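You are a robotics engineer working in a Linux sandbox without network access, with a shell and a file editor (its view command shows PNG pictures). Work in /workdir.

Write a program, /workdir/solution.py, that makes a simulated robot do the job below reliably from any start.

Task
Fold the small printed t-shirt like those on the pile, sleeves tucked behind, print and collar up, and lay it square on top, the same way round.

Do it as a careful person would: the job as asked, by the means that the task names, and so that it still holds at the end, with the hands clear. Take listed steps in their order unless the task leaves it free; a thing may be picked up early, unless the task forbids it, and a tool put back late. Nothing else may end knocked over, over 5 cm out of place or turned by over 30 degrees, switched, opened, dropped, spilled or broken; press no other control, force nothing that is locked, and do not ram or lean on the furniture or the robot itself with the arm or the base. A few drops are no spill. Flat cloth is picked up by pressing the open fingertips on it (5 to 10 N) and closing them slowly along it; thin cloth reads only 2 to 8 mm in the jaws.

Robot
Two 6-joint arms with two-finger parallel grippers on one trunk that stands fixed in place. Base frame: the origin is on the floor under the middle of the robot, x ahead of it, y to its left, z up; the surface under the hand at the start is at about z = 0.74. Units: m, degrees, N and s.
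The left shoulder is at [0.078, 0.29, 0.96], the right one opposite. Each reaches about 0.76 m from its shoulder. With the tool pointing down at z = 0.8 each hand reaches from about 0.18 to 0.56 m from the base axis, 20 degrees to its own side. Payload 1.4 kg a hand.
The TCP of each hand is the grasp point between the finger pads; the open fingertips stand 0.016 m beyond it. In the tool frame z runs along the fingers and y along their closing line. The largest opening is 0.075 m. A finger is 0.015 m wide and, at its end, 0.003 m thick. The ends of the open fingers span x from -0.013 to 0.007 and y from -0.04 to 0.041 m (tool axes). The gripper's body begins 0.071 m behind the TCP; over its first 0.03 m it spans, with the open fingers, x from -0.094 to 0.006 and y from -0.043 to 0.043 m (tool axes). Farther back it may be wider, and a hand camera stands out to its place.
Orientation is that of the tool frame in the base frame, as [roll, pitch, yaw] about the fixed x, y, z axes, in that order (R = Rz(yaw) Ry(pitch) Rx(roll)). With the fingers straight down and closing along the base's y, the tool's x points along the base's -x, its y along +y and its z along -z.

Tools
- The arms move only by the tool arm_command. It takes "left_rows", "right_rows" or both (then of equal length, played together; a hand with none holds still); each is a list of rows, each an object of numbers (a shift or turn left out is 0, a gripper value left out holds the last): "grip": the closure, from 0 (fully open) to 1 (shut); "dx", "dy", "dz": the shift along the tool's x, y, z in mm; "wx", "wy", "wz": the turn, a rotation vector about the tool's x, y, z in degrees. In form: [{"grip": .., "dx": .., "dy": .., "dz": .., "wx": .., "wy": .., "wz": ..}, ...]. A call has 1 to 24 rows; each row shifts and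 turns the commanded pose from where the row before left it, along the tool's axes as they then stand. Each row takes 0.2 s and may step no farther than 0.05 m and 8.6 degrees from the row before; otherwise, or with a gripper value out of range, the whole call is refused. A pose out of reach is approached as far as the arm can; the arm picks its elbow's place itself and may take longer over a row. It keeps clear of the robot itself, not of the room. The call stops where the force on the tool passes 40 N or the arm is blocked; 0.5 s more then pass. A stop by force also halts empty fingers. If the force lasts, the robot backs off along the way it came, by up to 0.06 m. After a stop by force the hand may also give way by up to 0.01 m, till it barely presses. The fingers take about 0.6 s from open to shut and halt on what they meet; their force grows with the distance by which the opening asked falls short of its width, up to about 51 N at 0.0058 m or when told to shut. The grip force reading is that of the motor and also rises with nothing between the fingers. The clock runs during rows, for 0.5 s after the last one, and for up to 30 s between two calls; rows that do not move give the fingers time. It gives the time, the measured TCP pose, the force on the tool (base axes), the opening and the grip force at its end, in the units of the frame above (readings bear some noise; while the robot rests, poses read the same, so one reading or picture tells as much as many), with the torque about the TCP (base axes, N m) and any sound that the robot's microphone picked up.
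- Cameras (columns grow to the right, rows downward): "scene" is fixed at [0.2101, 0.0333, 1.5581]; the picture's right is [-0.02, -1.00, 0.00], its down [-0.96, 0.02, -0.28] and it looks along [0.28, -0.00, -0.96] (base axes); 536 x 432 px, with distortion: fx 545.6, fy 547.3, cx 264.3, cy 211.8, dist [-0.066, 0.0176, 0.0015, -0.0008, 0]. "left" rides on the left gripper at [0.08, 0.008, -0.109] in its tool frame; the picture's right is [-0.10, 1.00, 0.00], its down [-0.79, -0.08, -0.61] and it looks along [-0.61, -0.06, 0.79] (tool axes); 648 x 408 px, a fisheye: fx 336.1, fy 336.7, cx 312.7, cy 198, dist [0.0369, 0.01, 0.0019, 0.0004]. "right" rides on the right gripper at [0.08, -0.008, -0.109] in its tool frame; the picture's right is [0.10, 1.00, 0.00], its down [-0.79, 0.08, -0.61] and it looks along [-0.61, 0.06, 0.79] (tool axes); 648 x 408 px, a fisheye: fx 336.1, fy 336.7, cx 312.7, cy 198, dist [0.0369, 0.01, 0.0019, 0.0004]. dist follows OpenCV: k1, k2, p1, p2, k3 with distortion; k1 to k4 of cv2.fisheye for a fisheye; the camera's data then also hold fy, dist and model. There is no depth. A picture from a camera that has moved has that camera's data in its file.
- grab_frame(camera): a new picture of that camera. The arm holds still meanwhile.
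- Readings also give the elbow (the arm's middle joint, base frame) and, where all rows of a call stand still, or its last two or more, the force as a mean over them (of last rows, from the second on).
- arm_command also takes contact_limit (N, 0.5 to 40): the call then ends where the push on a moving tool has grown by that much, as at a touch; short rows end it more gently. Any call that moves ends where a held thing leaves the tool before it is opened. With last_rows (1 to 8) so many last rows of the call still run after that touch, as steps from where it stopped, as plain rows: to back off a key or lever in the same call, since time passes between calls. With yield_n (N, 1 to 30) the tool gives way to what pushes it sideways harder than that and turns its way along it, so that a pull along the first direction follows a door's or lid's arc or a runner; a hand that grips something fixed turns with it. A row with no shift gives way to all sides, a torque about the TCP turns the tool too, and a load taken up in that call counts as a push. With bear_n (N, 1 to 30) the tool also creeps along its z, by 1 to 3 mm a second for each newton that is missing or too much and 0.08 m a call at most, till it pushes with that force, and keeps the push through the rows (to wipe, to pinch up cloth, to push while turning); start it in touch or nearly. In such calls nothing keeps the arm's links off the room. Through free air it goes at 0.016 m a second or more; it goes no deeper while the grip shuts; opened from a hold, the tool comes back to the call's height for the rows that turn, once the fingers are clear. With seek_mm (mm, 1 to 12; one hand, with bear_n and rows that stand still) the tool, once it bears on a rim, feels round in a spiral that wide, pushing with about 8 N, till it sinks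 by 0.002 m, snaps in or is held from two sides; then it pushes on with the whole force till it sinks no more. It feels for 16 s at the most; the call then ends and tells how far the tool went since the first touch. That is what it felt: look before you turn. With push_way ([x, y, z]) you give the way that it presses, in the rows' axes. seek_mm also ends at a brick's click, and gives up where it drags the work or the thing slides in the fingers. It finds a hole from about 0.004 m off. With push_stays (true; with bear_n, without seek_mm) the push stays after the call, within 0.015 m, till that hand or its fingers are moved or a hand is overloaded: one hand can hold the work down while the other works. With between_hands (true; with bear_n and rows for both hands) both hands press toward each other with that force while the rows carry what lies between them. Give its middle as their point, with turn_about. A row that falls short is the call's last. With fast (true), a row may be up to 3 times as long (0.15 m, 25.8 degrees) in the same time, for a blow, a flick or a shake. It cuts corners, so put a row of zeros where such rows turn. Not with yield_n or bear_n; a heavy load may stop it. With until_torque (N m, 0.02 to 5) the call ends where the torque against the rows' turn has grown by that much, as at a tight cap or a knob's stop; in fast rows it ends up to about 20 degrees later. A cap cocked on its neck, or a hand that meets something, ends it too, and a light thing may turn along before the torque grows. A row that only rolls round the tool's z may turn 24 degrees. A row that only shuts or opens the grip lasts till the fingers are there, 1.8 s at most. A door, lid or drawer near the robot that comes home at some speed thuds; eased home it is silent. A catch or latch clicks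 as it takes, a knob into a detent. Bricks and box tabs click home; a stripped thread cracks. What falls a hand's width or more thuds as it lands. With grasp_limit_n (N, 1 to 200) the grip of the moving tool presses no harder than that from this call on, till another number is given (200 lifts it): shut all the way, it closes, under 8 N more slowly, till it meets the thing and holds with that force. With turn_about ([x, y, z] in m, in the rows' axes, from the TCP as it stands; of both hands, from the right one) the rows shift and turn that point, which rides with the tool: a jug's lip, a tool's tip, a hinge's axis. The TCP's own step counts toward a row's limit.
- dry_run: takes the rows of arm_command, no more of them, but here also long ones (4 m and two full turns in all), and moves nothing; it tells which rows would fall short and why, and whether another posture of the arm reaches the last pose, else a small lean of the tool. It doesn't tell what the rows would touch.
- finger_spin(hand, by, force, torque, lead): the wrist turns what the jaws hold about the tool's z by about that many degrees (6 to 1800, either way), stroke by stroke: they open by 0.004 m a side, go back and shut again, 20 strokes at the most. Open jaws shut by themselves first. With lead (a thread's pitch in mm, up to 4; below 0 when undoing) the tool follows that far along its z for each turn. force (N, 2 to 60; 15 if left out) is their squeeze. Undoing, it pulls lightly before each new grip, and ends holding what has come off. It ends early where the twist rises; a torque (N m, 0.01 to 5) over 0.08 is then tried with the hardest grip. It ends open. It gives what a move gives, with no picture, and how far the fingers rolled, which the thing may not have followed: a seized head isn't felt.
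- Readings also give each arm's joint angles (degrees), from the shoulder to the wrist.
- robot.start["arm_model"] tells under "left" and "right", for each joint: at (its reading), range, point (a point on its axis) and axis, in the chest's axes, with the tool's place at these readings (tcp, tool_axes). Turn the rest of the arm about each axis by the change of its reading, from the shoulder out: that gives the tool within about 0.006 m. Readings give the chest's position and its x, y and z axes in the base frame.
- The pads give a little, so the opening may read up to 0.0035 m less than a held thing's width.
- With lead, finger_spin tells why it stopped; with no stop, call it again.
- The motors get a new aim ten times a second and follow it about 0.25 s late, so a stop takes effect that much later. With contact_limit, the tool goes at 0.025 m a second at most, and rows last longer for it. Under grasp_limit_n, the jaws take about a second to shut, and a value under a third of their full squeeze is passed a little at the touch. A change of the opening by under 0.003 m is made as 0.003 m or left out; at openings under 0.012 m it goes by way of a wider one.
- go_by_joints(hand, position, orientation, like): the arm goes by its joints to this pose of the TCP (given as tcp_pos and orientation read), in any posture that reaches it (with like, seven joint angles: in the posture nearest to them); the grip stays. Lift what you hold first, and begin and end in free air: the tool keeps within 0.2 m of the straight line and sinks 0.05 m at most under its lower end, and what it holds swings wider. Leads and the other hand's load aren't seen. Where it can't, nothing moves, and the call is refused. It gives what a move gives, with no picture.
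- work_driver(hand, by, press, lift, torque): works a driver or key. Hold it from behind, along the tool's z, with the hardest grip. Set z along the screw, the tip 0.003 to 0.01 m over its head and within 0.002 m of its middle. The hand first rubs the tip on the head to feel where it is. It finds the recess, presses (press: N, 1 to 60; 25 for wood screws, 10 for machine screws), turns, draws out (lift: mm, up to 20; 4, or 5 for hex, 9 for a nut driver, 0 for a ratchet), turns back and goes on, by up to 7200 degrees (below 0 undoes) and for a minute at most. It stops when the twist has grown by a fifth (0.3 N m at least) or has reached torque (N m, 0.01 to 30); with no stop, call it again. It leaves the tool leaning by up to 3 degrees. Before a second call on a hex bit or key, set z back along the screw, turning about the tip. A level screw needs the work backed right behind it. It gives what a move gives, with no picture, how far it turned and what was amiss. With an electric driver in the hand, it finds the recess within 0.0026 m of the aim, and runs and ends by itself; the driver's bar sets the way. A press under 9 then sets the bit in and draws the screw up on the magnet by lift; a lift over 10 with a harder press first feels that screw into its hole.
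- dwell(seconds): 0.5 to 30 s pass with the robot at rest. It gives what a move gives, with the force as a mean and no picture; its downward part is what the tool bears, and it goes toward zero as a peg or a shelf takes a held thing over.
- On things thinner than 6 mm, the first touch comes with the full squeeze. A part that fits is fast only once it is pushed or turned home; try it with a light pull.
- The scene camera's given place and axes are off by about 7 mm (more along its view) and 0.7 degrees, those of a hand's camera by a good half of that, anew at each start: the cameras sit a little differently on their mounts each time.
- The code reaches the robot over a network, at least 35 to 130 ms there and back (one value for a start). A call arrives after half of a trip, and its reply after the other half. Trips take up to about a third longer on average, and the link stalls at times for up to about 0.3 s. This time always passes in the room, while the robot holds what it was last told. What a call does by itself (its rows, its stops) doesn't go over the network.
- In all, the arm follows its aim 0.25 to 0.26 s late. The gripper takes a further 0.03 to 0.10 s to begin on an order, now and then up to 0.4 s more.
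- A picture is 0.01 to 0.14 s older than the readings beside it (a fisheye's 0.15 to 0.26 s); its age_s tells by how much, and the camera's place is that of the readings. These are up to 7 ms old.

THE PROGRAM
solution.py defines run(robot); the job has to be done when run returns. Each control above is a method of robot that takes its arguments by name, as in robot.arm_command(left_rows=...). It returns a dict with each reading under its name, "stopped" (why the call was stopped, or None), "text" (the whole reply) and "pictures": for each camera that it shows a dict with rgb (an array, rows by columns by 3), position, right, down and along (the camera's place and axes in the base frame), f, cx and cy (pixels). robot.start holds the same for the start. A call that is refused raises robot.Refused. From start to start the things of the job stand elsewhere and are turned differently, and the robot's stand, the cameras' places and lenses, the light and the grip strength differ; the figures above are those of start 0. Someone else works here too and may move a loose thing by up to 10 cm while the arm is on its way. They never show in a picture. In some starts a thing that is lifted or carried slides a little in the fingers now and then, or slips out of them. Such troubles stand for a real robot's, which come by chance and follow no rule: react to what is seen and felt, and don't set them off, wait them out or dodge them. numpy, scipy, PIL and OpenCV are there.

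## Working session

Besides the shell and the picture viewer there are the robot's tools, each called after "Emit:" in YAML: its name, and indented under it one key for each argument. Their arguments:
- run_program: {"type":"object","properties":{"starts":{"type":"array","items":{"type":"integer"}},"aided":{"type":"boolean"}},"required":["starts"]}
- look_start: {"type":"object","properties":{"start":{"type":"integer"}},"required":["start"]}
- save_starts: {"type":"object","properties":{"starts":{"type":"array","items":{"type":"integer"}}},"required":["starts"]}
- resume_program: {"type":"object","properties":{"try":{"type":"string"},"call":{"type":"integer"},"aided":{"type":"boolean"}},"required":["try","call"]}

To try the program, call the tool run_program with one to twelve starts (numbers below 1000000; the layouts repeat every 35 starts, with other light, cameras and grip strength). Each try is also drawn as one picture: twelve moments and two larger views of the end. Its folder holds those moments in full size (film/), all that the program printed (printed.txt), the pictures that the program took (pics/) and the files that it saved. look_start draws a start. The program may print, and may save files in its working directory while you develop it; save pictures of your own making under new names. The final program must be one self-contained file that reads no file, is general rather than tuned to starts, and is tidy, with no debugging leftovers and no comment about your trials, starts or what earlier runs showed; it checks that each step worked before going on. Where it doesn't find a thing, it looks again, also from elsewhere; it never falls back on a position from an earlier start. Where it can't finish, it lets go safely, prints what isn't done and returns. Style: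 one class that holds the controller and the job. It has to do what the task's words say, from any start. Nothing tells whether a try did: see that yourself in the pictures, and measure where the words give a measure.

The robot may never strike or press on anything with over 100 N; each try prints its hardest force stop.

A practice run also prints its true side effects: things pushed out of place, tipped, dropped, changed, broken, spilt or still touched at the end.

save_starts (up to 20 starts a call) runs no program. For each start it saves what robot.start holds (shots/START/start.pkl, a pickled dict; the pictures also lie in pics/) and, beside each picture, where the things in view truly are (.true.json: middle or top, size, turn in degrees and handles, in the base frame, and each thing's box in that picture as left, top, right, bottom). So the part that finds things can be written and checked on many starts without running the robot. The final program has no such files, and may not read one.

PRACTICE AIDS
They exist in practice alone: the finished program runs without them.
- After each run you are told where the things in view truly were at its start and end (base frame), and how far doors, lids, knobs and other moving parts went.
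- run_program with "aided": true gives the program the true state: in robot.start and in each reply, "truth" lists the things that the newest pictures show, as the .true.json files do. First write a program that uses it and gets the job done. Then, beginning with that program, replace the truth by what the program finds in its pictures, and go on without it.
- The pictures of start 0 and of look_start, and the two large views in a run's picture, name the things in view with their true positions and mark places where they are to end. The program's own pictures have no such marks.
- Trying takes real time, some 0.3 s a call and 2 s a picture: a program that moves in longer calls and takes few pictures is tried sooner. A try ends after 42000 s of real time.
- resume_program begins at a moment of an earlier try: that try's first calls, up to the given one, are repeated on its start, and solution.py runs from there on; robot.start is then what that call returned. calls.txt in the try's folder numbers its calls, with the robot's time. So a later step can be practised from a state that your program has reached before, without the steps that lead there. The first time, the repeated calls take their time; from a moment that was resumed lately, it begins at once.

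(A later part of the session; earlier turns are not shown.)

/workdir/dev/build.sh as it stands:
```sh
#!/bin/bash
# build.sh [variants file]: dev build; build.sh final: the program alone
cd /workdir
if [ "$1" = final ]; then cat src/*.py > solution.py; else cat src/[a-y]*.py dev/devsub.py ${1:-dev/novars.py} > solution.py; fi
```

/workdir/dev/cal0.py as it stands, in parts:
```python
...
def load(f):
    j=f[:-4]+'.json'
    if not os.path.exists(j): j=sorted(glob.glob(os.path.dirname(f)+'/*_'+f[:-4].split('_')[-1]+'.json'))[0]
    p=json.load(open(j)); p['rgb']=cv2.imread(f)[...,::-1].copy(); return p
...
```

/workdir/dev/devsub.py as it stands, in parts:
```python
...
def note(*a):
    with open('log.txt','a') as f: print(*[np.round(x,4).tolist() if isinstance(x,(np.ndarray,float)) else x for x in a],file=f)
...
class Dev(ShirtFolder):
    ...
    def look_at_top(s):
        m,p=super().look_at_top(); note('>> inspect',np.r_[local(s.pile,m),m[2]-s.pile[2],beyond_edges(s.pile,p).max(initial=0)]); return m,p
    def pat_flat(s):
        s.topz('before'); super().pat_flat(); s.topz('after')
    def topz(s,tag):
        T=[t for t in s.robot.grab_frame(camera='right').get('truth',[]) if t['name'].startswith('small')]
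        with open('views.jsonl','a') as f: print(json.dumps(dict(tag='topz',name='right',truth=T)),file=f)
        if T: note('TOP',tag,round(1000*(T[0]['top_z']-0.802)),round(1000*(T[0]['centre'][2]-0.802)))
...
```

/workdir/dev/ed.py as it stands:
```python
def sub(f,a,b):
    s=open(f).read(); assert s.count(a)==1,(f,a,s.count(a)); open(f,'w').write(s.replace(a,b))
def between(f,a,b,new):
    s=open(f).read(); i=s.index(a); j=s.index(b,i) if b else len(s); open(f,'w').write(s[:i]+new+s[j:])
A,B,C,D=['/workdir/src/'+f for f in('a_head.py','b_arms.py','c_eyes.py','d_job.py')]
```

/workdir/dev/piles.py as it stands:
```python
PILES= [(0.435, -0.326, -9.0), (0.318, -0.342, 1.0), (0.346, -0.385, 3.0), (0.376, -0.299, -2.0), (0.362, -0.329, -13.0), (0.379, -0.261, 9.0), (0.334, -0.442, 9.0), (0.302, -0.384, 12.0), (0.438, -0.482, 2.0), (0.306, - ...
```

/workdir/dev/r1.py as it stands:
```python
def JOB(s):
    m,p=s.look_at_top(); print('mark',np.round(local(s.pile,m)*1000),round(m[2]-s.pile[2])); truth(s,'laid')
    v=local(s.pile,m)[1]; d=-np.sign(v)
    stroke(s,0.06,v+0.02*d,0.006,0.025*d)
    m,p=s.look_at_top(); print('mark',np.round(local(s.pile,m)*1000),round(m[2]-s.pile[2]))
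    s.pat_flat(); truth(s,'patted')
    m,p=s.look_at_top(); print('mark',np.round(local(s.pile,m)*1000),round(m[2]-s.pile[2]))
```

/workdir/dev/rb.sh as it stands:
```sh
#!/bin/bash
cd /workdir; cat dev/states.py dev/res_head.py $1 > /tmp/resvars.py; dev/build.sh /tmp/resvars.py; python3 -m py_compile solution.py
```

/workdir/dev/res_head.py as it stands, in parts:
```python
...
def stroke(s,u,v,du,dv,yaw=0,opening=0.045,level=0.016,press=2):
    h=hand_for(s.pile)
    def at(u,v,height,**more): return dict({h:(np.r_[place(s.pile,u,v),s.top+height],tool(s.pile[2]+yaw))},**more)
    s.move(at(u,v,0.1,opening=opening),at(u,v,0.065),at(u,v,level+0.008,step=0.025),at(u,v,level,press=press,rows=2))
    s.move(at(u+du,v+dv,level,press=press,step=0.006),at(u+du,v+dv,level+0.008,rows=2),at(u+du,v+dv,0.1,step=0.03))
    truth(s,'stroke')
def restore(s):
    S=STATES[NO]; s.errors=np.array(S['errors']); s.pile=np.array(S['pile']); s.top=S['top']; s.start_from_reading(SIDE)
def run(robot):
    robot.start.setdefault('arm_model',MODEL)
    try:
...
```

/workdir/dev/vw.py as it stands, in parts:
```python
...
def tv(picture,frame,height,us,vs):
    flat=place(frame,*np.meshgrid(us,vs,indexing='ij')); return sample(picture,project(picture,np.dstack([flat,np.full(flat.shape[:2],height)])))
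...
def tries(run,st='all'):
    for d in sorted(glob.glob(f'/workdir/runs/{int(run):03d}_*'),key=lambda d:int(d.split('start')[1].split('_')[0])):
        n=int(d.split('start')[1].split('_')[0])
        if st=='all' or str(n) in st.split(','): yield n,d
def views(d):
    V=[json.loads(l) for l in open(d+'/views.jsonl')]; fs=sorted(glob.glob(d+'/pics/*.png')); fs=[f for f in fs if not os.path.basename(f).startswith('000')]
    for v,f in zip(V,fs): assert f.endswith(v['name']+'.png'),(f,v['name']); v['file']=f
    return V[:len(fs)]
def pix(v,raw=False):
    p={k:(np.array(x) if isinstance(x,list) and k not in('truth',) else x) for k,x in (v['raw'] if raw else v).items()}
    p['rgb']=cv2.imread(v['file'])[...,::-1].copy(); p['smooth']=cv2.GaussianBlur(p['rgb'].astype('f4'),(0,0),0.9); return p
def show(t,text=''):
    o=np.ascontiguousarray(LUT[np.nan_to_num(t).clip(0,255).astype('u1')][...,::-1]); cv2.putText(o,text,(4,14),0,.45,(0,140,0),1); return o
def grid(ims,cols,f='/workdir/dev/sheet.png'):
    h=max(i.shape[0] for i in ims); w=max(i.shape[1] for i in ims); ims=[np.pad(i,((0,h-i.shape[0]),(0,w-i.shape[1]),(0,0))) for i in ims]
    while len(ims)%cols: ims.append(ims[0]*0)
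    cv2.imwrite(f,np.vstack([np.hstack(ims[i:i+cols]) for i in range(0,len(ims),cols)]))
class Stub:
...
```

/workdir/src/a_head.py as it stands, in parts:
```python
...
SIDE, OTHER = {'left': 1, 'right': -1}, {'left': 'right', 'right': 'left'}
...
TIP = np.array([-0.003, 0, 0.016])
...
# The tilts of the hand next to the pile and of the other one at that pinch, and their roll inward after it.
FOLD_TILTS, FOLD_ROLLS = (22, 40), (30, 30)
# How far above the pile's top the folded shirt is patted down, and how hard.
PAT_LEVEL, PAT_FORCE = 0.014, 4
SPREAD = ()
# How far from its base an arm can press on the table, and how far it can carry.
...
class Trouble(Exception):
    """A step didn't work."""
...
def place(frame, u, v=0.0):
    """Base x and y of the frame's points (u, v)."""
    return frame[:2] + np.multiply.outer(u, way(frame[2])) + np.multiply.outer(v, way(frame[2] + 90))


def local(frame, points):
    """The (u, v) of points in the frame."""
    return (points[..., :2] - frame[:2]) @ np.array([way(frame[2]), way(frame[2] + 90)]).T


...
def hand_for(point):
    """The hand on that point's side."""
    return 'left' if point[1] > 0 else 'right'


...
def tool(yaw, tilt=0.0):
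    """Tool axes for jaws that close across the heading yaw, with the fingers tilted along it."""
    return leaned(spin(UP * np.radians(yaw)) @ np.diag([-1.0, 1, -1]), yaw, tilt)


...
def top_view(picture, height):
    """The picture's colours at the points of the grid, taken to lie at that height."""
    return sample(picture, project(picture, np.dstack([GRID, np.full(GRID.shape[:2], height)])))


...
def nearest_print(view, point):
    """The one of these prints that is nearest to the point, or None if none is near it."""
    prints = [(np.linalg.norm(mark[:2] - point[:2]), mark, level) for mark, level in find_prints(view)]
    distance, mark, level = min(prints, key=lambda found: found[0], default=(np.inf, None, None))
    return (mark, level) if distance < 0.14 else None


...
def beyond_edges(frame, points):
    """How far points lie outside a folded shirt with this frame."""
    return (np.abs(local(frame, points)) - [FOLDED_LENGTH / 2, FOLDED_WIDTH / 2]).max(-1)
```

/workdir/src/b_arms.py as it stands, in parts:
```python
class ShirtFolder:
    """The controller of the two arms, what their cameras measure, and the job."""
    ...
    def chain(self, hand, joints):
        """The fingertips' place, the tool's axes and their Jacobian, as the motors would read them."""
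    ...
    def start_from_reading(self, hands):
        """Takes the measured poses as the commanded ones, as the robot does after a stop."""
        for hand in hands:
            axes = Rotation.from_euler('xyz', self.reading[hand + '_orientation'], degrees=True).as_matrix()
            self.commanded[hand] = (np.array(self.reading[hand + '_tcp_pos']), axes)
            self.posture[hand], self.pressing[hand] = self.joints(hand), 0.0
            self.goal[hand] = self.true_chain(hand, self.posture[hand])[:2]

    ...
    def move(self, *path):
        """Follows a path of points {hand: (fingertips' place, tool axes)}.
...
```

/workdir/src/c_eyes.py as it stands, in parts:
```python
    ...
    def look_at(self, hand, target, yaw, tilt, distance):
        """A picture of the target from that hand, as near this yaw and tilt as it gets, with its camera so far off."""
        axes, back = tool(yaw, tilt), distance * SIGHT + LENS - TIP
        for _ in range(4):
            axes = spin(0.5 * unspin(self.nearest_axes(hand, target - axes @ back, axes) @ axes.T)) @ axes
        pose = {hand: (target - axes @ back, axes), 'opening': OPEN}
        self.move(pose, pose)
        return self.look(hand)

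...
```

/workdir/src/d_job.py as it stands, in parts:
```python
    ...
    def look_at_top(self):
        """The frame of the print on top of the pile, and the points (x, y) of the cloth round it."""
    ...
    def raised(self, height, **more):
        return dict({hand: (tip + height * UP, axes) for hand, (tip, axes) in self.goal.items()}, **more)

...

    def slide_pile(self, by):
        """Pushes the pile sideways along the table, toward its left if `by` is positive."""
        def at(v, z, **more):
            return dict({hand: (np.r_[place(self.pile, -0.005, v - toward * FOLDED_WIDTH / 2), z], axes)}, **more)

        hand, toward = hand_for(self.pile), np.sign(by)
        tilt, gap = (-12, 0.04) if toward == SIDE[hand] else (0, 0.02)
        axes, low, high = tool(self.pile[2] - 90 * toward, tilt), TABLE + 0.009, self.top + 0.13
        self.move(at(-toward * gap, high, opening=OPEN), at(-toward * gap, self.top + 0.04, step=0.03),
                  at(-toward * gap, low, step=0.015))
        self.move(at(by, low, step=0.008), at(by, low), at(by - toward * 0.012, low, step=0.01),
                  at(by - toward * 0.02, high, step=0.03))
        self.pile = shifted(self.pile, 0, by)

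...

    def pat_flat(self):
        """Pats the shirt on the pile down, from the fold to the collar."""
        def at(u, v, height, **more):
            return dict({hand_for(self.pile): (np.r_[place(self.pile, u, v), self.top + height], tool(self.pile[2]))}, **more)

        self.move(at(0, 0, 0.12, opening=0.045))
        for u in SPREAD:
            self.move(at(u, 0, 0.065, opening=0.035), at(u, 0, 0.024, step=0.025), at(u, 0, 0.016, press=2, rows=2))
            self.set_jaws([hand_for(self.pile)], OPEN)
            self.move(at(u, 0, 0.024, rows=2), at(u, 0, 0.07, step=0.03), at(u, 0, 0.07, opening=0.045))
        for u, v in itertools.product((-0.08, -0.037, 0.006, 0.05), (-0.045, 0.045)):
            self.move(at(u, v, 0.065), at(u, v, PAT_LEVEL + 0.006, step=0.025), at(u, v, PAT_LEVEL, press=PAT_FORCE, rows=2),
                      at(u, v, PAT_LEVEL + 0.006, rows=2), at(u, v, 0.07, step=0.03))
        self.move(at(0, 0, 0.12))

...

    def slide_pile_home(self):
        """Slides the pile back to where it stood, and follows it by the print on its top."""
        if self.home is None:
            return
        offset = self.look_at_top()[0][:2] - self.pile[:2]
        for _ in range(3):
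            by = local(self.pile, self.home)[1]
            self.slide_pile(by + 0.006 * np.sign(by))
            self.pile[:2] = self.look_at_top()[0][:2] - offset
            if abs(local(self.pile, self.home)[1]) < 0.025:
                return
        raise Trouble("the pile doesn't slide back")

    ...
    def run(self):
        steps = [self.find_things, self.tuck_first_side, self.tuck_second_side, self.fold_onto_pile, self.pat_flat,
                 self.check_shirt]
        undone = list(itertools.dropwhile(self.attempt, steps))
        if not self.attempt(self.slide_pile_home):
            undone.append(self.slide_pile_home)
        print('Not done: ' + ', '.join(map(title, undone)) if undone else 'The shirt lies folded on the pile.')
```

Emit:
resume_program:
  try: "022_start57"
  call: 105
  aided: true

```text
start 57: the program ran to its end; ended at 214 s after 9 calls; force stops 0; side effects: tee pile was pushed out of place; kids tee is still touched; picture: runs/025_start57/film.png
truly, at the start (base frame, m): small printed t-shirt middle [0.535, 0.067, 0.742], its own corners (two of the hem, then the upper outer ends) [[0.305, 0.235, 0.742], [0.302, -0.098, 0.742], [0.648, -0.186, 0.743], [0.652, 0.318, 0.743]], the middle of its top edge [0.738, 0.066, 0.742], 100% lying open; folded printed t-shirt middle [0.472, -0.33, 0.792], turned -94.0 degrees; folded printed t-shirt middle [0.475, -0.339, 0.771], turned -93.0 degrees; folded printed t-shirt middle [0.48, -0.336, 0.75], turned -96.0 degrees
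truly, at the end (base frame, m): small printed t-shirt middle [0.455, -0.24, 0.821], its own corners (two of the hem, then the upper outer ends) [[0.526, -0.238, 0.823], [0.532, -0.285, 0.833], [0.481, -0.271, 0.841], [0.511, -0.229, 0.827]], the middle of its top edge [0.547, -0.279, 0.81], 24% lying open; folded printed t-shirt middle [0.472, -0.234, 0.792], turned -93.0 degrees; folded printed t-shirt middle [0.476, -0.242, 0.771], turned -92.0 degrees; folded printed t-shirt middle [0.481, -0.244, 0.75], turned -94.0 degrees; banded t-shirt roll middle [0.472, -0.548, 0.76], turned -89.0 degrees; red tape gun middle [0.685, -0.555, 0.769], turned 1.0 degrees
truly, parts that move: brown carton left bottom flap turns from 90 (shut) to 0 (open) degrees: 0 at the start, 0 to 0 on the way, 0 at the end; brown carton left wall turns from 90 (shut) to 0 (open) degrees: 2 at the start, 2 to 2 on the way, 2 at the end; brown carton front bottom flap turns from 90 (shut) to 0 (open) degrees: 0 at the start, 0 to 0 on the way, 0 at the end; brown carton left top flap turns from 90 (shut) to 0 (open) degrees: 0 at the start, 0 to 0 on the way, 0 at the end
mark [ -8. -21.] -16
laid     top 48 mid [-17, -7] 19 neck [77, -41] 8 corners [[-110, -84], [-100, 82], [63, -108], [92, 63]] hem [[54, -1], [63, -48]] pile [1. 6.]
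 992, in send
    try: super().send(rows,**k)
         ~~~~~~~~~~~~^^^^^^^^^^
  File "solution.py", line 412, in send
    raise (Blocked if 'blocked' in stopped else Trouble)(stopped)
<run_path>.Blocked: stopped in row 12 (right hand): the arm was blocked; the commanded pose is now the measured one
```

```bash
cd /workdir; ls runs | tail -4; cat runs/025_start57/log.txt | cut -c1-220 | head -30; cat runs/025_start57/calls.txt | tail -12
```

```text
022_start57
022_start61
022_start8
025_start57
look_at    t=199.9 r=1987 n11 | 0.291 0.419 0.997 e(-1 3 1) Fz-1 o74.8 | 0.456 -0.261 0.960 e(10 -14 7) Fz-1 o75.0
look_at    t=202.8 r=1995 n10 | 0.291 0.419 0.997 e(-1 3 1) Fz-0 o74.8 | 0.433 -0.260 0.946 e(15 -17 2) Fz-1 o75.0
look_at    t=206.5 r=2006 n14 | 0.291 0.419 0.997 e(-1 3 1) Fz-0 o74.8 | 0.447 -0.257 0.959 e(16 -13 10) Fz0 o75.0
views_of   t=209.8 r=2016 n12 | 0.306 0.426 1.006 e(6 6 6) Fz-1 o74.8 | 0.310 -0.431 1.011 e(10 -11 11) Fz1 o75.0
>> inspect [-0.0083, -0.0206, -15.886, 0.0059]
TR laid     top 48 mid [-17, -7] 19 neck [77, -41] 8 corners [[-110, -84], [-100, 82], [63, -108], [92, 63]] hem [[54, -1], [63, -48]] pile [1. 6.]
stroke     t=213.7 r=2026 n12 | 0.306 0.426 1.006 e(0 0 0) Fz-0 o74.8 | 0.542 -0.260 0.826 e(0 0 0) Fz0 o45.0
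      ! stopped in row 12 (right hand): the arm was blocked; the commanded pose is now the measured one
Traceback (most recent call last):
  File "solution.py", line 1064, in run
    s=Dev(robot); restore(s); JOB(s)
                              ~~~^^^
  File "solution.py", line 1069, in JOB
    stroke(s,0.06,v+0.02*d,0.006,0.025*d)
    ~~~~~~^^^^^^^^^^^^^^^^^^^^^^^^^^^^^^^
  File "solution.py", line 1056, in stroke
    s.move(at(u,v,0.1,opening=opening),at(u,v,0.065),at(u,v,level+0.008,step=0.025),at(u,v,level,press=press,rows=2))
    ~~~~~~^^^^^^^^^^^^^^^^^^^^^^^^^^^^^^^^^^^^^^^^^^^^^^^^^^^^^^^^^^^^^^^^^^^^^^^^^^^^^^^^^^^^^^^^^^^^^^^^^^^^^^^^^^^
  File "solution.py", line 424, in move
    self.send([rows[k][1] for k in call])
    ~~~~~~~~~^^^^^^^^^^^^^^^^^^^^^^^^^^^^
  File "solution.py", line 992, in send
    try: super().send(rows,**k)
         ~~~~~~~~~~~~^^^^^^^^^^
  File "solution.py", line 412, in send
    raise (Blocked if 'blocked' in stopped else Trouble)(stopped)
<run_path>.Blocked: stopped in row 12 (right hand): the arm was blocked; the commanded pose is now the measured one

103 190.9 s arm_command
104 192.0 s arm_command
105 197.0 s arm_command
106 199.9 s arm_command
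107 200.0 s grab_frame
108 202.8 s arm_command
109 202.9 s grab_frame
110 206.5 s arm_command
111 206.6 s grab_frame
112 209.8 s arm_command
113 210.1 s grab_frame
114 213.7 s arm_command
```

View /workdir/runs/025_start57/film.png

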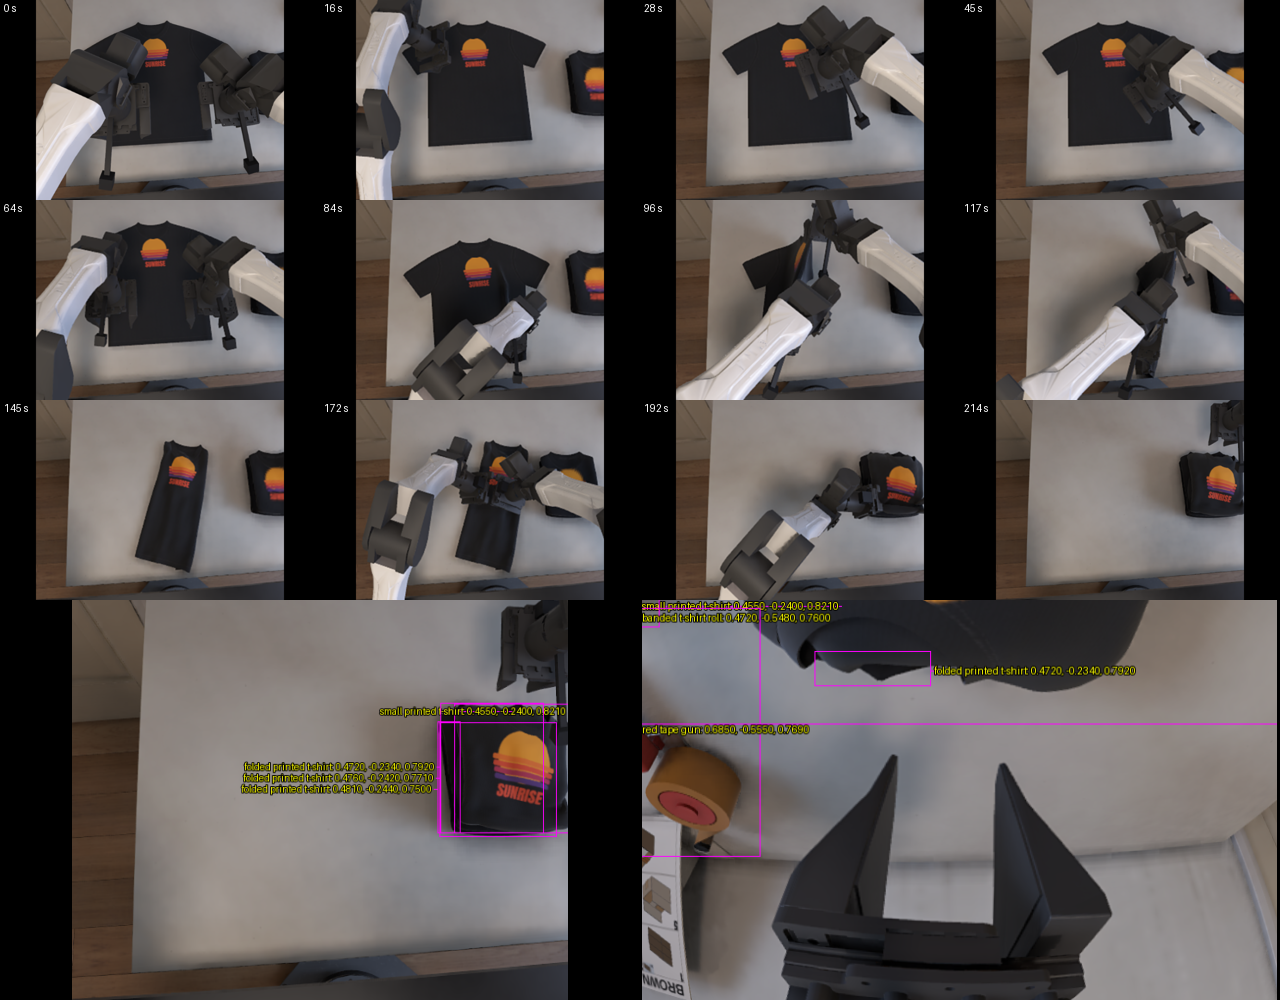

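```bash
cd /workdir && python3 - <<'E'
exec(open('dev/ed.py').read())
sub('dev/res_head.py',"s.top=S['top']; s.start_from_reading(SIDE)","""s.top=S['top']
    R=s.reading; s.start_from_reading(SIDE)
    for h in SIDE: s.reading=s.robot.go_by_joints(hand=h,position=list(R[h+'_tcp_pos']),orientation=list(R[h+'_orientation']),like=list(R[h+'_joint angles']))""")
sub('dev/res_head.py',"""    s.move(at(u,v,0.1,opening=opening),at(u,v,0.065),at(u,v,level+0.008,step=0.025),at(u,v,level,press=press,rows=2))
""","""    s.move(at(u,v,0.1,opening=opening),at(u,v,0.065))
    with contextlib.suppress(Blocked): s.move(at(u,v,level+0.008,step=0.025),at(u,v,level,press=press,rows=2))
""")
E
dev/rb.sh dev/r1.py
```

```text
(no output)
```

Emit:
resume_program:
  try: "022_start57"
  call: 105
  aided: true

```text
start 57: the program ran to its end; ended at 271 s after 41 calls; force stops 0; side effects: tee pile was pushed out of place; picture: runs/026_start57/film.png
truly, at the start (base frame, m): small printed t-shirt middle [0.535, 0.067, 0.742], its own corners (two of the hem, then the upper outer ends) [[0.305, 0.235, 0.742], [0.302, -0.098, 0.742], [0.648, -0.186, 0.743], [0.652, 0.318, 0.743]], the middle of its top edge [0.738, 0.066, 0.742], 100% lying open; folded printed t-shirt middle [0.472, -0.33, 0.792], turned -94.0 degrees; folded printed t-shirt middle [0.475, -0.339, 0.771], turned -93.0 degrees; folded printed t-shirt middle [0.48, -0.336, 0.75], turned -96.0 degrees
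truly, at the end (base frame, m): small printed t-shirt middle [0.453, -0.236, 0.816], its own corners (two of the hem, then the upper outer ends) [[0.524, -0.232, 0.814], [0.537, -0.272, 0.82], [0.482, -0.261, 0.834], [0.502, -0.228, 0.823]], the middle of its top edge [0.554, -0.264, 0.807], 26% lying open; folded printed t-shirt middle [0.472, -0.234, 0.792], turned -93.0 degrees; banded t-shirt roll middle [0.472, -0.548, 0.76], turned -89.0 degrees; folded printed t-shirt middle [0.476, -0.242, 0.771], turned -92.0 degrees; folded printed t-shirt middle [0.481, -0.244, 0.75], turned -94.0 degrees
truly, parts that move: brown carton left bottom flap turns from 90 (shut) to 0 (open) degrees: 0 at the start, 0 to 0 on the way, 0 at the end
mark [ -8. -21.] -16
laid     top 48 mid [-17, -7] 19 neck [77, -41] 8 corners [[-110, -84], [-100, 82], [63, -108], [92, 63]] hem [[54, -1], [63, -48]] pile [1. 6.]
stroke   top 50 mid [-20, -2] 19 neck [71, -20] 5 corners [[-110, -84], [-108, 82], [65, -101], [79, 80]] hem [[44, 4], [63, -32]] pile [1. 6.]
mark [  0. -16.] -11
patted   top 40 mid [-19, -3] 14 neck [83, -26] 5 corners [[-112, -84], [-111, 84], [73, -99], [80, 83]] hem [[52, 5], [67, -35]] pile [1. 6.]
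mark [ -9. -15.] -13
```

```bash
cd /workdir; cat > dev/t19.py <<'E'
# top views of each look_at_top of resumed runs
exec(open('/workdir/dev/vw.py').read()); exec(open('/workdir/dev/states.py').read())
ims=[]
for run in sys.argv[1:]:
  for n,d in tries(run):
    V=[json.loads(l) for l in open(d+'/views.jsonl')]; fs=sorted(glob.glob(d+'/pics/*.png'))[-len(V):]
    for v,f in zip(V,fs): v['file']=f
    P=[t for v in V for t in v['truth'] if t['name'].startswith('folded') and t['centre'][2]>0.785]; F=np.r_[P[0]['centre'][:2],P[0]['yaw']+90]
    W=[v for v in V if v['tag']=='views_of']
    for i in range(0,len(W),3):
        T=[tv(pix(v),F,0.822,np.arange(0.165,-0.165,-0.001),np.arange(0.155,-0.155,-0.001)) for v in W[i:i+3]]
        for k in (0,2):
            t=T[k].copy()
            for o in T[1],T[2-k]: t=np.where(np.isnan(t),o,t)
            o=show(t,f'{run} {n} #{i//3}'); cv2.rectangle(o,(155-94,165-114),(155+94,165+114),(0,200,0),1); ims.append(o)
grid(ims,6)
E
python3 dev/t19.py 26; grep -E '^stroke' runs/026_start57/log.txt | cut -c1-150; tail -1 runs/026_start57/log.txt
```

```text
stroke     t=214.0 r=119 n8 | 0.306 0.425 1.002 e(6 5 2) Fz-2 o74.8 | 0.535 -0.238 0.869 e(4 5 1) Fz1 o45.0
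stroke     t=215.4 r=128 n4 | 0.306 0.425 1.002 e(6 5 2) Fz-2 o74.8 | 0.541 -0.238 0.822 e(10 6 3) Fz0 o45.0
stroke     t=218.3 r=240 n10 | 0.306 0.425 1.002 e(6 5 2) Fz-0 o74.8 | 0.530 -0.218 0.897 e(-8 1 -7) Fz-1 o45.0
>> inspect [-0.0091, -0.0146, -13.448, 0.0038]
```

View /workdir/dev/sheet.png

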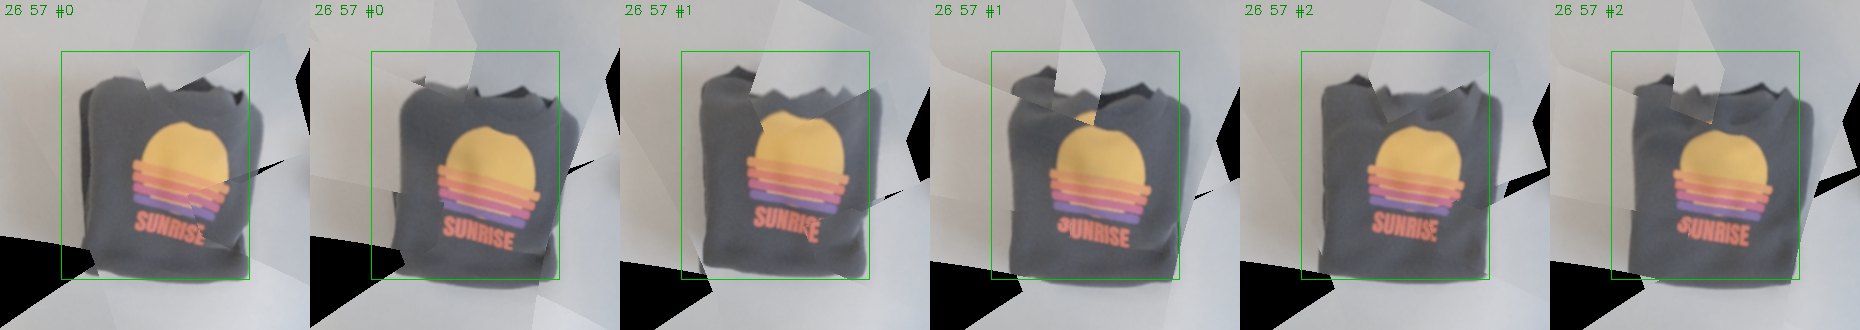

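```bash
cd /workdir && cat > dev/r2.py <<'E'
def look(s):
    m,p=s.look_at_top(); print('mark',np.round(local(s.pile,m)*1000),round(m[2]-s.pile[2])); return m
def JOB(s):
    stroke(s,0.04,-0.04,0.035,0.025,opening=0.06)
    look(s)
    stroke(s,0.05,-0.02,0.02,0.015,opening=0.06)
    look(s)
E
dev/rb.sh dev/r2.py
```

```text
(no output)
```

Emit:
resume_program:
  try: "022_start57"
  call: 105
  aided: true

```text
start 57: the program ran to its end; ended at 238 s after 24 calls; force stops 0; side effects: tee pile was pushed out of place; picture: runs/027_start57/film.png
truly, at the start (base frame, m): small printed t-shirt middle [0.535, 0.067, 0.742], its own corners (two of the hem, then the upper outer ends) [[0.305, 0.235, 0.742], [0.302, -0.098, 0.742], [0.648, -0.186, 0.743], [0.652, 0.318, 0.743]], the middle of its top edge [0.738, 0.066, 0.742], 100% lying open; folded printed t-shirt middle [0.472, -0.33, 0.792], turned -94.0 degrees; folded printed t-shirt middle [0.475, -0.339, 0.771], turned -93.0 degrees; folded printed t-shirt middle [0.48, -0.336, 0.75], turned -96.0 degrees
truly, at the end (base frame, m): small printed t-shirt middle [0.457, -0.237, 0.819], its own corners (two of the hem, then the upper outer ends) [[0.524, -0.235, 0.816], [0.552, -0.266, 0.816], [0.487, -0.265, 0.839], [0.505, -0.228, 0.825]], the middle of its top edge [0.565, -0.262, 0.809], 25% lying open; folded printed t-shirt middle [0.472, -0.234, 0.792], turned -93.0 degrees; banded t-shirt roll middle [0.472, -0.548, 0.76], turned -89.0 degrees; folded printed t-shirt middle [0.476, -0.242, 0.771], turned -92.0 degrees; folded printed t-shirt middle [0.481, -0.244, 0.75], turned -94.0 degrees
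stroke   top 48 mid [-17, -6] 18 neck [89, -31] 12 corners [[-110, -84], [-100, 82], [71, -100], [92, 68]] hem [[49, -3], [69, -31]] pile [1. 6.]
mark [ 15. -28.] -21
stroke   top 47 mid [-15, -4] 17 neck [94, -23] 7 corners [[-107, -84], [-100, 82], [76, -100], [93, 73]] hem [[52, 2], [82, -28]] pile [1. 6.]
mark [  1. -15.] -9
```

```bash
cd /workdir; r=$(ls runs | tail -1); python3 dev/t19.py ${r%%_*}; grep -E '^stroke|!' runs/$r/log.txt | cut -c1-150
```

```text
stroke     t=200.9 r=67 n8 | 0.291 0.418 0.997 e(-1 2 1) Fz0 o74.8 | 0.515 -0.281 0.874 e(6 1 5) Fz0 o60.0
stroke     t=202.3 r=84 n4 | 0.292 0.418 0.997 e(-1 1 1) Fz0 o74.8 | 0.525 -0.281 0.826 e(16 1 7) Fz1 o60.0
stroke     t=205.6 r=189 n13 | 0.292 0.418 0.997 e(-1 1 1) Fz-1 o74.8 | 0.542 -0.260 0.899 e(-3 -2 -4) Fz-1 o60.0
stroke     t=221.0 r=244 n8 | 0.307 0.425 1.003 e(7 5 3) Fz-1 o74.8 | 0.502 -0.260 0.864 e(-18 2 -4) Fz-1 o60.3
stroke     t=222.4 r=253 n4 | 0.307 0.425 1.003 e(7 5 3) Fz-2 o74.8 | 0.518 -0.259 0.826 e(-2 3 7) Fz1 o60.3
stroke     t=225.1 r=338 n10 | 0.307 0.426 1.003 e(7 6 3) Fz-1 o74.8 | 0.537 -0.246 0.901 e(-4 3 -3) Fz-0 o60.3
```

View /workdir/dev/sheet.png

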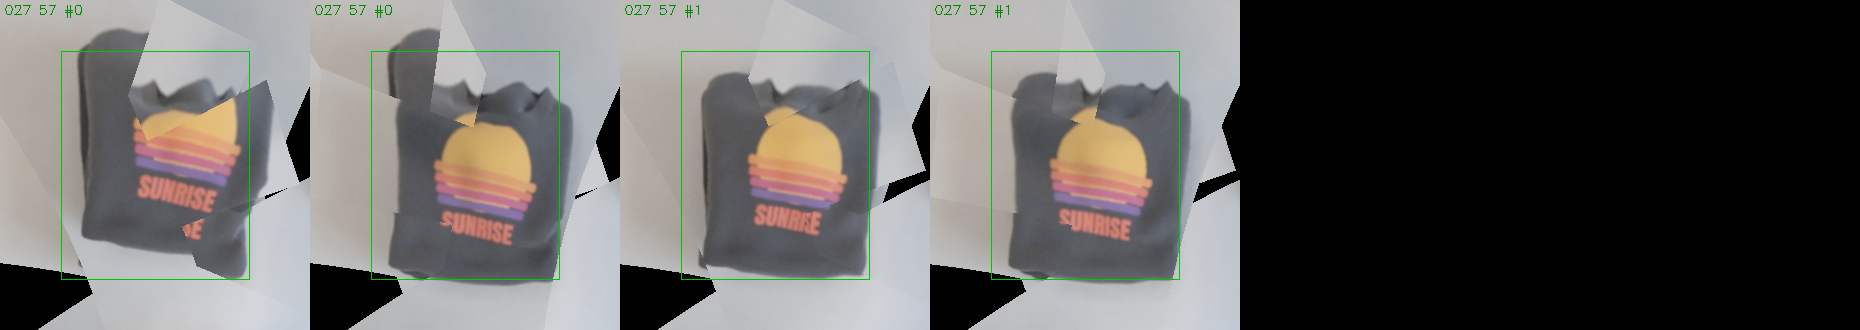

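```bash
cd /workdir && cat > dev/t20.py <<'E'
exec(open('/workdir/dev/vw.py').read())
s=ShirtFolder(Stub(0)); out=[]
for run in sys.argv[1:]:
  for n,d in tries(run):
    for l in open(d+'/views.jsonl'):
        v=json.loads(l)
        if 'raw' not in v or v['name']=='scene': continue
        r=v['raw']; tip,ax,_=s.chain(v['name'],np.array(r['joints'])); off=1000*(ax.T@(np.array(r['position'])-tip)+TIP)
        out.append((run,n,v['tag'],v['name'],off,r.get('age_s'),np.degrees(r['joints'])))
for h in SIDE:
    O=[o for o in out if o[3]==h]
    if not O: continue
    m=np.median([o[4] for o in O],0); e=np.array([np.linalg.norm(o[4]-m) for o in O]); print(h,m,np.percentile(e,[50,90,99,100]))
    for k in np.argsort(-e)[:4]: print('  ',*O[k])
for o in out:
    if o[0]=='27': print(*o)
E
python3 dev/t20.py 21 22 27; grep -E 'look_at' runs/027_start57/log.txt | cut -c1-150; python3 - <<'E'
import glob,json
for f in sorted(glob.glob('/workdir/runs/027_start57/pics/*right.json'))[-8:]:
    j=json.load(open(f)); print(f[-14:],j.get('age_s'),j['position'])
E
```

```text
left [  80.063    7.729 -109.757] [0.934 1.523 2.295 2.893]
   21 19 calibrate left [  78.284    6.422 -111.627] 0.175 [ 45.   58.1  38.9  71.4 111.2  76. ]
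   22 22 calibrate left [  78.771    5.389 -109.768] 0.159 [ 38.1  56.7  40.3  77.  109.4  66.5]
   22 54 calibrate left [  81.011    8.915 -108.294] 0.232 [ 45.5  59.4  36.5  73.6 112.1  76.6]
   21 57 calibrate left [  79.864    5.707 -110.081] 0.235 [ 37.8  56.6  41.1  75.7 109.8  67.3]
right [  80.232   -7.946 -109.165] [0.894 1.368 2.093 4.174]
   22 57 calibrate right [  77.815  -10.505 -111.408] 0.215 [ 22.3  64.1  37.8  67.8  60.6 -63.1]
   21 57 calibrate right [  78.115  -10.746 -110.986] 0.192 [ 22.5  63.5  38.6  67.4  60.9 -63. ]
   22 22 calibrate right [  78.067   -9.842 -110.297] 0.233 [ 22.7  63.7  37.8  68.7  60.9 -62.5]
   21 57 calibrate right [  80.389   -9.121 -111.352] 0.185 [ 38.4  49.4  53.   80.5 103.2 -62.3]
27 57 views_of right [  79.314   -7.549 -108.061] 0.2 [-5.6 32.3 74.9 80.1 67.7 67.7]
27 57 views_of right [  79.308   -8.805 -109.326] 0.206 [ 1.6 31.3 73.2 80.5 78.2 24.1]
27 57 views_of right [  79.97    -8.812 -108.83 ] 0.216 [ 19.1  30.8  72.2  80.4 103.8 -46.1]
27 57 views_of right [  79.413   -6.504 -109.545] 0.194 [-5.6 32.3 73.6 80.1 67.8 67.6]
27 57 views_of right [  79.163   -8.055 -109.058] 0.213 [ 1.5 31.2 73.6 80.4 78.4 24.1]
27 57 views_of right [  80.129   -9.109 -109.104] 0.19 [ 19.1  30.8  72.2  80.5 103.7 -46.1]
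look_at    t=208.8 r=207 n12 | 0.292 0.418 0.997 e(-1 1 1) Fz-0 o74.8 | 0.431 -0.243 0.941 e(-15 4 -12) Fz-1 o75.0
look_at    t=211.7 r=216 n10 | 0.292 0.418 0.997 e(-1 1 1) Fz1 o74.8 | 0.406 -0.245 0.936 e(-11 -2 -9) Fz0 o75.0
look_at    t=215.3 r=227 n14 | 0.292 0.418 0.997 e(-1 1 1) Fz-0 o74.8 | 0.425 -0.248 0.953 e(-6 -4 4) Fz-0 o75.0
look_at    t=228.3 r=351 n12 | 0.307 0.426 1.003 e(7 6 3) Fz0 o74.8 | 0.436 -0.244 0.947 e(-9 3 -7) Fz0 o75.0
look_at    t=231.1 r=361 n10 | 0.308 0.426 1.003 e(8 6 3) Fz-1 o74.8 | 0.405 -0.246 0.935 e(-13 -4 -10) Fz-1 o75.0
look_at    t=234.8 r=372 n14 | 0.308 0.426 1.003 e(8 6 3) Fz-1 o74.8 | 0.424 -0.248 0.953 e(-7 -4 4) Fz0 o75.0
141_right.json 0.189 [0.4441, -0.2633, 1.0064]
143_right.json 0.2 [0.4191, -0.2095, 1.0896]
145_right.json 0.206 [0.3415, -0.239, 1.0715]
148_right.json 0.216 [0.3988, -0.2952, 1.0877]
153_right.json 0.203 [0.4365, -0.2516, 1.0056]
156_right.json 0.194 [0.422, -0.21, 1.0951]
158_right.json 0.213 [0.3412, -0.239, 1.0705]
160_right.json 0.19 [0.3988, -0.2954, 1.088]
```

```bash
cd /workdir && python3 - <<'E'
import cv2,numpy as np,json
P='/workdir/runs/027_start57/pics/'
cv2.imwrite('dev/sheet.png',np.hstack([cv2.imread(P+f'{n}_right.png') for n in (143,156)]))
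for n in (143,156):
    j=json.load(open(P+f'{n}_right.json')); print({k:j[k] for k in ('position','along','right')})
E
sed -n '/^10[6-9]/,$p' runs/027_start57/calls.txt | head -16 | tr '\n' ';'
```

```text
{'position': [0.4191, -0.2095, 1.0896], 'along': [0.1347, -0.2154, -0.9671], 'right': [0.9386, 0.3406, 0.0548]}
{'position': [0.422, -0.21, 1.0951], 'along': [0.1648, -0.2189, -0.9617], 'right': [0.9361, 0.3419, 0.0825]}
106 197.8 s go_by_joints;107 198.7 s go_by_joints;108 200.9 s arm_command;109 202.3 s arm_command;110 205.6 s arm_command;111 205.7 s grab_frame;112 208.8 s arm_command;113 208.9 s grab_frame;114 211.7 s arm_command;115 211.8 s grab_frame;116 215.3 s arm_command;117 215.5 s grab_frame;118 218.6 s arm_command;119 221.0 s arm_command;120 222.4 s arm_command;121 225.1 s arm_command;
```

View /workdir/dev/sheet.png

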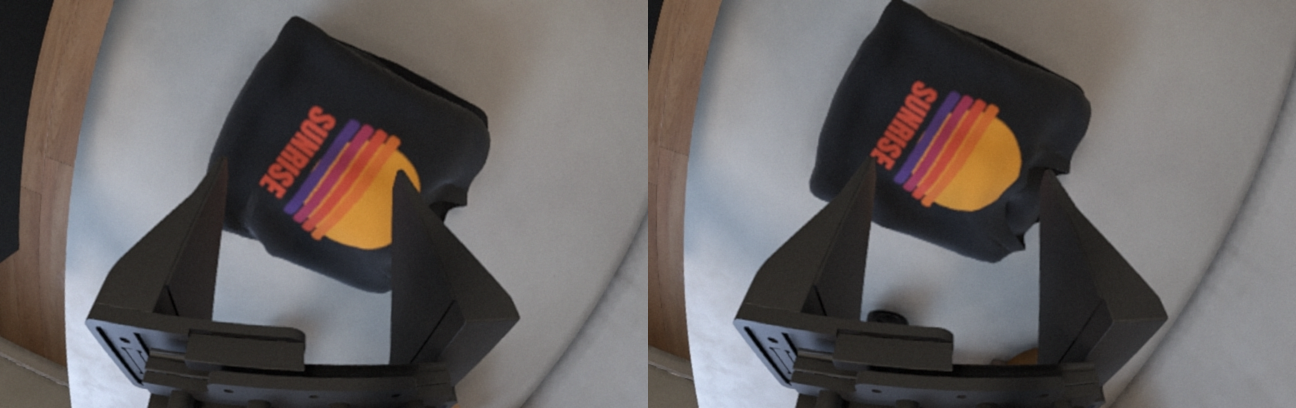

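```bash
cd /workdir && cat > dev/t21.py <<'E'
exec(open('/workdir/dev/vw.py').read())
E=[]
for run in sys.argv[1:]:
  for n,d in tries(run):
    V=views(d); W=[v for v in V if v['tag']=='views_of']
    for i in range(0,len(W)-2,3):
        P=[t for v in W[i:i+3] for t in v['truth'] if t['name'].startswith('folded') and t['centre'][2]>0.785]
        if not P: continue
        S=[t for v in W[i:i+3] for t in v['truth'] if t['name'].startswith('small') and t['centre'][2]>0.79]
        F=np.r_[P[0]['centre'][:2],P[0]['yaw']+90]; us=np.arange(0.13,-0.13,-0.001)
        T=[tv(pix(v),F,0.824 if S else 0.802,us,us) for v in W[i:i+3]]
        C=[t[...,0]-t[...,2] for t in T]; sh=[]
        for a,b in((0,1),(2,1)):
            A,B=np.nan_to_num(C[a]).astype('f4'),np.nan_to_num(C[b]).astype('f4')
            r=cv2.matchTemplate(A,B[50:-50,50:-50],cv2.TM_CCORR_NORMED); k=np.unravel_index(r.argmax(),r.shape); sh+=[50-k[0],50-k[1]]
        E.append(sh+[int(run),n,i//3,bool(S)])
E=np.array(E); print(len(E),E[:,:4].mean(0),E[:,:4].std(0)); print(E[np.argsort(-np.abs(E[:,:4]).max(1))[:10]])
E
python3 dev/t21.py 18 19 21 22; cat runs/0{18,19,21,22}_*/log.txt | grep -c 'align True'; cat runs/0{18,19,21,22}_*/log.txt | grep -c 'align False'
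```

```text
198 [-0.949 -1.096 -0.101 -0.854] [2.393 2.226 3.032 2.003]
[[ -5  -4 -11   1  18  19   4   1]
 [  6  -9  -8  -5  22  57   0   0]
 [ -3  -9  -5  -4  22  57   3   1]
 [ -1  -8  -6  -4  22  57   5   1]
 [ -2  -2   8  -3  22  43   0   0]
 [ -1  -8  -5  -3  22  57   6   1]
 [ -5  -3  -7   1  18   8   4   1]
 [ -7  -4  -4   2  18   0   4   1]
 [ -1  -7  -6  -4  22  57   4   1]
 [ -4  -5  -7  -1  21  57   5   1]]
1127
8
```

```bash
cd /workdir && cat > dev/t22.py <<'E'
exec(open('/workdir/dev/vw.py').read())
R=[]
for run in sys.argv[1:]:
  for n,d in tries(run):
    V=views(d); W=[v for v in V if v['tag']=='views_of']; log=open(d+'/log.txt').read().split('\n')
    if not any(l.startswith('lay_on') for l in log): continue
    k=max(i for i,l in enumerate(log) if l.startswith('lay_on')); l=[l for l in log[:k] if l.startswith('>> find_pile')][-1][13:].rsplit(' ',1); pile=np.array(eval(l[0])); top=float(l[1])
    for i in range(0,len(W)-2,3):
        P=[t for v in W[i:i+3] for t in v['truth'] if t['name'].startswith('folded') and t['centre'][2]>0.785]
        S=[t for v in W[i:i+3] for t in v['truth'] if t['name'].startswith('small') and t['centre'][2]>0.79]
        if not P or not S: continue
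        F=np.r_[P[0]['centre'][:2],P[0]['yaw']+90]; t=S[0]; C=1000*local(F,np.array(t['corners'])); sh=C[np.argsort(C[:,0])[2:]]
        T=[top_view(pix(v),top+0.021) for v in W[i:i+3]]; m=nearest_print(functools.reduce(lambda a,b:np.where(np.isnan(a),b,a),T),pile)[0]
        m2=nearest_print(np.fmax.reduce(T),pile)
        import warnings; warnings.simplefilter('ignore'); m3=nearest_print(np.nanmean(T,0),pile)[0]
        R.append(np.r_[1000*local(pile,m),m[2]-pile[2],1000*local(pile,m3),m3[2]-pile[2],1000*local(F,np.array(t['neck'])),sh[:,1].mean(),1000*local(pile,F),int(run),n]); break
R=np.array(R); np.save('/tmp/t22.npy',R); print(R.mean(0),R.std(0))
for name,k in(('neck u',6),('neck v',7),('shmid',8)):
    for c in ((0,),(3,),(1,),(4,),(1,2),(4,5),(3,4,5)):
        M=np.c_[np.ones(len(R)),R[:,c]]; b=np.linalg.lstsq(M,R[:,k],rcond=None)[0]; print(name,c,b.round(2),np.std(R[:,k]-M@b).round(1))
E
python3 dev/t22.py 18 19 21 22
```

```text
[ 2.611 -3.115 -5.256  3.753 -1.784 -4.876 94.987 -2.647  6.718  1.67  -0.751 19.775 21.125] [ 5.531  9.065  5.612  5.539  9.172  5.429  7.061 13.896 11.751  1.988  4.53   1.491 14.661]
neck u (0,) [93.33  0.64] 6.1
neck u (3,) [92.57  0.64] 6.1
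neck u (1,) [95.21  0.07] 7.0
neck u (4,) [95.11  0.07] 7.0
neck u (1, 2) [96.5  -0.05  0.32] 6.9
neck u (4, 5) [96.22 -0.03  0.26] 6.9
neck u (3, 4, 5) [92.98  0.63 -0.02  0.08] 6.1
neck v (0,) [-4.2  0.6] 13.5
neck v (3,) [-5.07  0.64] 13.4
neck v (1,) [1.63 1.37] 6.2
neck v (4,) [-0.23  1.35] 6.2
neck v (1, 2) [5.98 0.97 1.07] 4.0
neck v (4, 5) [4.27 0.95 1.07] 4.3
neck v (3, 4, 5) [3.62 0.13 0.96 1.03] 4.3
shmid (0,) [6.05 0.26] 11.7
shmid (3,) [5.73 0.26] 11.7
shmid (1,) [8.86 0.69] 10.0
shmid (4,) [7.9  0.67] 10.0
shmid (1, 2) [13.97  0.21  1.25] 8.3
shmid (4, 5) [13.44  0.17  1.31] 8.4
shmid (3, 4, 5) [14.15 -0.14  0.17  1.36] 8.3
```

```bash
cd /workdir && python3 - <<'E'
exec(open('dev/ed.py').read())
sub(A,"FOLD_TILTS, FOLD_ROLLS = (22, 40), (30, 30)","FOLD_TILTS, FOLD_ROLLS = (22, 40), (23, 30)")
sub(A,"""# How far above the pile's top the folded shirt is patted down, and how hard.
PAT_LEVEL, PAT_FORCE = 0.014, 4
SPREAD = ()""","""# How far above the pile's top the folded shirt is pressed, and how hard to stroke it and to pat it down.
TOP_LEVEL, STROKE_FORCE, PAT_FORCE = 0.014, 2.5, 4
# Where the collar's middle lies in the frame of the print on a folded shirt, and how far off centre it may be left.
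COLLAR, COLLAR_LEEWAY = (0.06, 0.007), 0.012""")
sub(C,"""        self.move(pose, pose)
""","""        self.move(pose, dict(pose, rows=2))
""")
between(D,"    def pat_flat(self):","    def slide_pile_home",'''    def straighten(self):
        """Strokes the upper half of the shirt on the pile sideways till its collar is in the middle."""
        for _ in range(2):
            off = local(self.pile, place(self.look_at_top()[0], *COLLAR))[1]
            if abs(off) < COLLAR_LEEWAY:
                return
            v = np.clip(0.6 * off, -0.04, 0.04)
            self.press_top([(0.05, v)], STROKE_FORCE, (0.015, -np.clip(1.3 * off, -0.035, 0.035)))

    def pat_flat(self):
        self.press_top(itertools.product((-0.08, -0.037, 0.006, 0.05), (-0.045, 0.045)), PAT_FORCE)

    def check_shirt(self):
        mark, points = self.look_at_top()
        if np.abs(local(self.pile, mark)).max() > 0.03 or abs(local(self.pile, place(mark, *COLLAR))[1]) > 0.035:
            raise Trouble("the shirt doesn't lie square on the pile")
        if (beyond_edges(self.pile, points) > 0.025).sum() > 20:
            raise Trouble("the shirt reaches out over the pile's edge")

''')
sub(D,'''    def slide_pile(self, by):''','''    def press_top(self, spots, force, stroke=(0, 0)):
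        """Presses the open fingertips on the shirt at each spot (u, v) of the pile, and draws them along the stroke."""
        def at(spot, height, **more):
            tip = np.r_[place(self.pile, *spot), self.top + TOP_LEVEL + height]
            return dict({hand_for(self.pile): (tip, tool(self.pile[2]))}, **more)

        self.move(at((0, 0), 0.1, opening=0.045))
        for spot in spots:
            end = np.add(spot, stroke)
            try:
                self.move(at(spot, 0.05), at(spot, 0.006, step=0.025), at(spot, 0, press=force, rows=2),
                          at(end, 0, press=force, step=0.006, rows=0), at(end, 0.006, rows=2), at(end, 0.055, step=0.03))
            except Blocked:
                self.move(self.raised(0.055, step=0.03))
        self.move(at((0, 0), 0.1))

    def slide_pile(self, by):''')
sub(D,"""self.fold_onto_pile, self.pat_flat,
                 self.check_shirt]""","""self.fold_onto_pile, self.straighten,
                 self.pat_flat, self.check_shirt]""")
sub('dev/devsub.py',"""        m,p=super().look_at_top(); note('>> inspect',np.r_[local(s.pile,m),m[2]-s.pile[2],beyond_edges(s.pile,p).max(initial=0)]); return m,p
    def pat_flat(s):
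        s.topz('before'); super().pat_flat(); s.topz('after')
""","""        m,p=super().look_at_top(); note('>> inspect',np.r_[local(s.pile,m),m[2]-s.pile[2],beyond_edges(s.pile,p).max(initial=0),local(s.pile,place(m,*COLLAR))[1]]); return m,p
""")
E
grep -n "count = int" -A4 src/b_arms.py; cat dev/fake_more.py | head -40
```

```text
134:        count = int(np.ceil(max([point.get('rows', 1)]
135-                                + [np.linalg.norm(shift[hand]) / point.get('step', 0.045) for hand in hands]
136-                                + [np.linalg.norm(turn[hand]) / np.radians(7) for hand in hands]) - 1e-6))
137-        grip = {'grip': 1 - point['opening'] / OPEN} if 'opening' in point else {}
138-        for share in np.arange(1, count + 1) / count:
slide=D.slide_pile
def slide2(s,by): st['pile']=np.array([9.,9,0]); slide(s,by); st['pile']=s.pile; W.append('slide%.0f'%(1000*by))
D.slide_pile=slide2
if os.environ.get('ERR'):
    carry=D.carry
    def carry2(s,*p):
        carry(s,*p)
        if sys._getframe(1).f_code.co_name=='lay_on':
            Rz=m.spin(m.UP*np.radians(s.pile[2])); W.append(' '.join('%s(%d %d %d)q%d'%(h[0],*np.degrees(Rz.T@m.unspin(s.true_chain(h,s.posture[h])[1]@s.goal[h][1].T)),np.degrees(s.posture[h][5])) for h in m.SIDE))
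    D.carry=carry2
```

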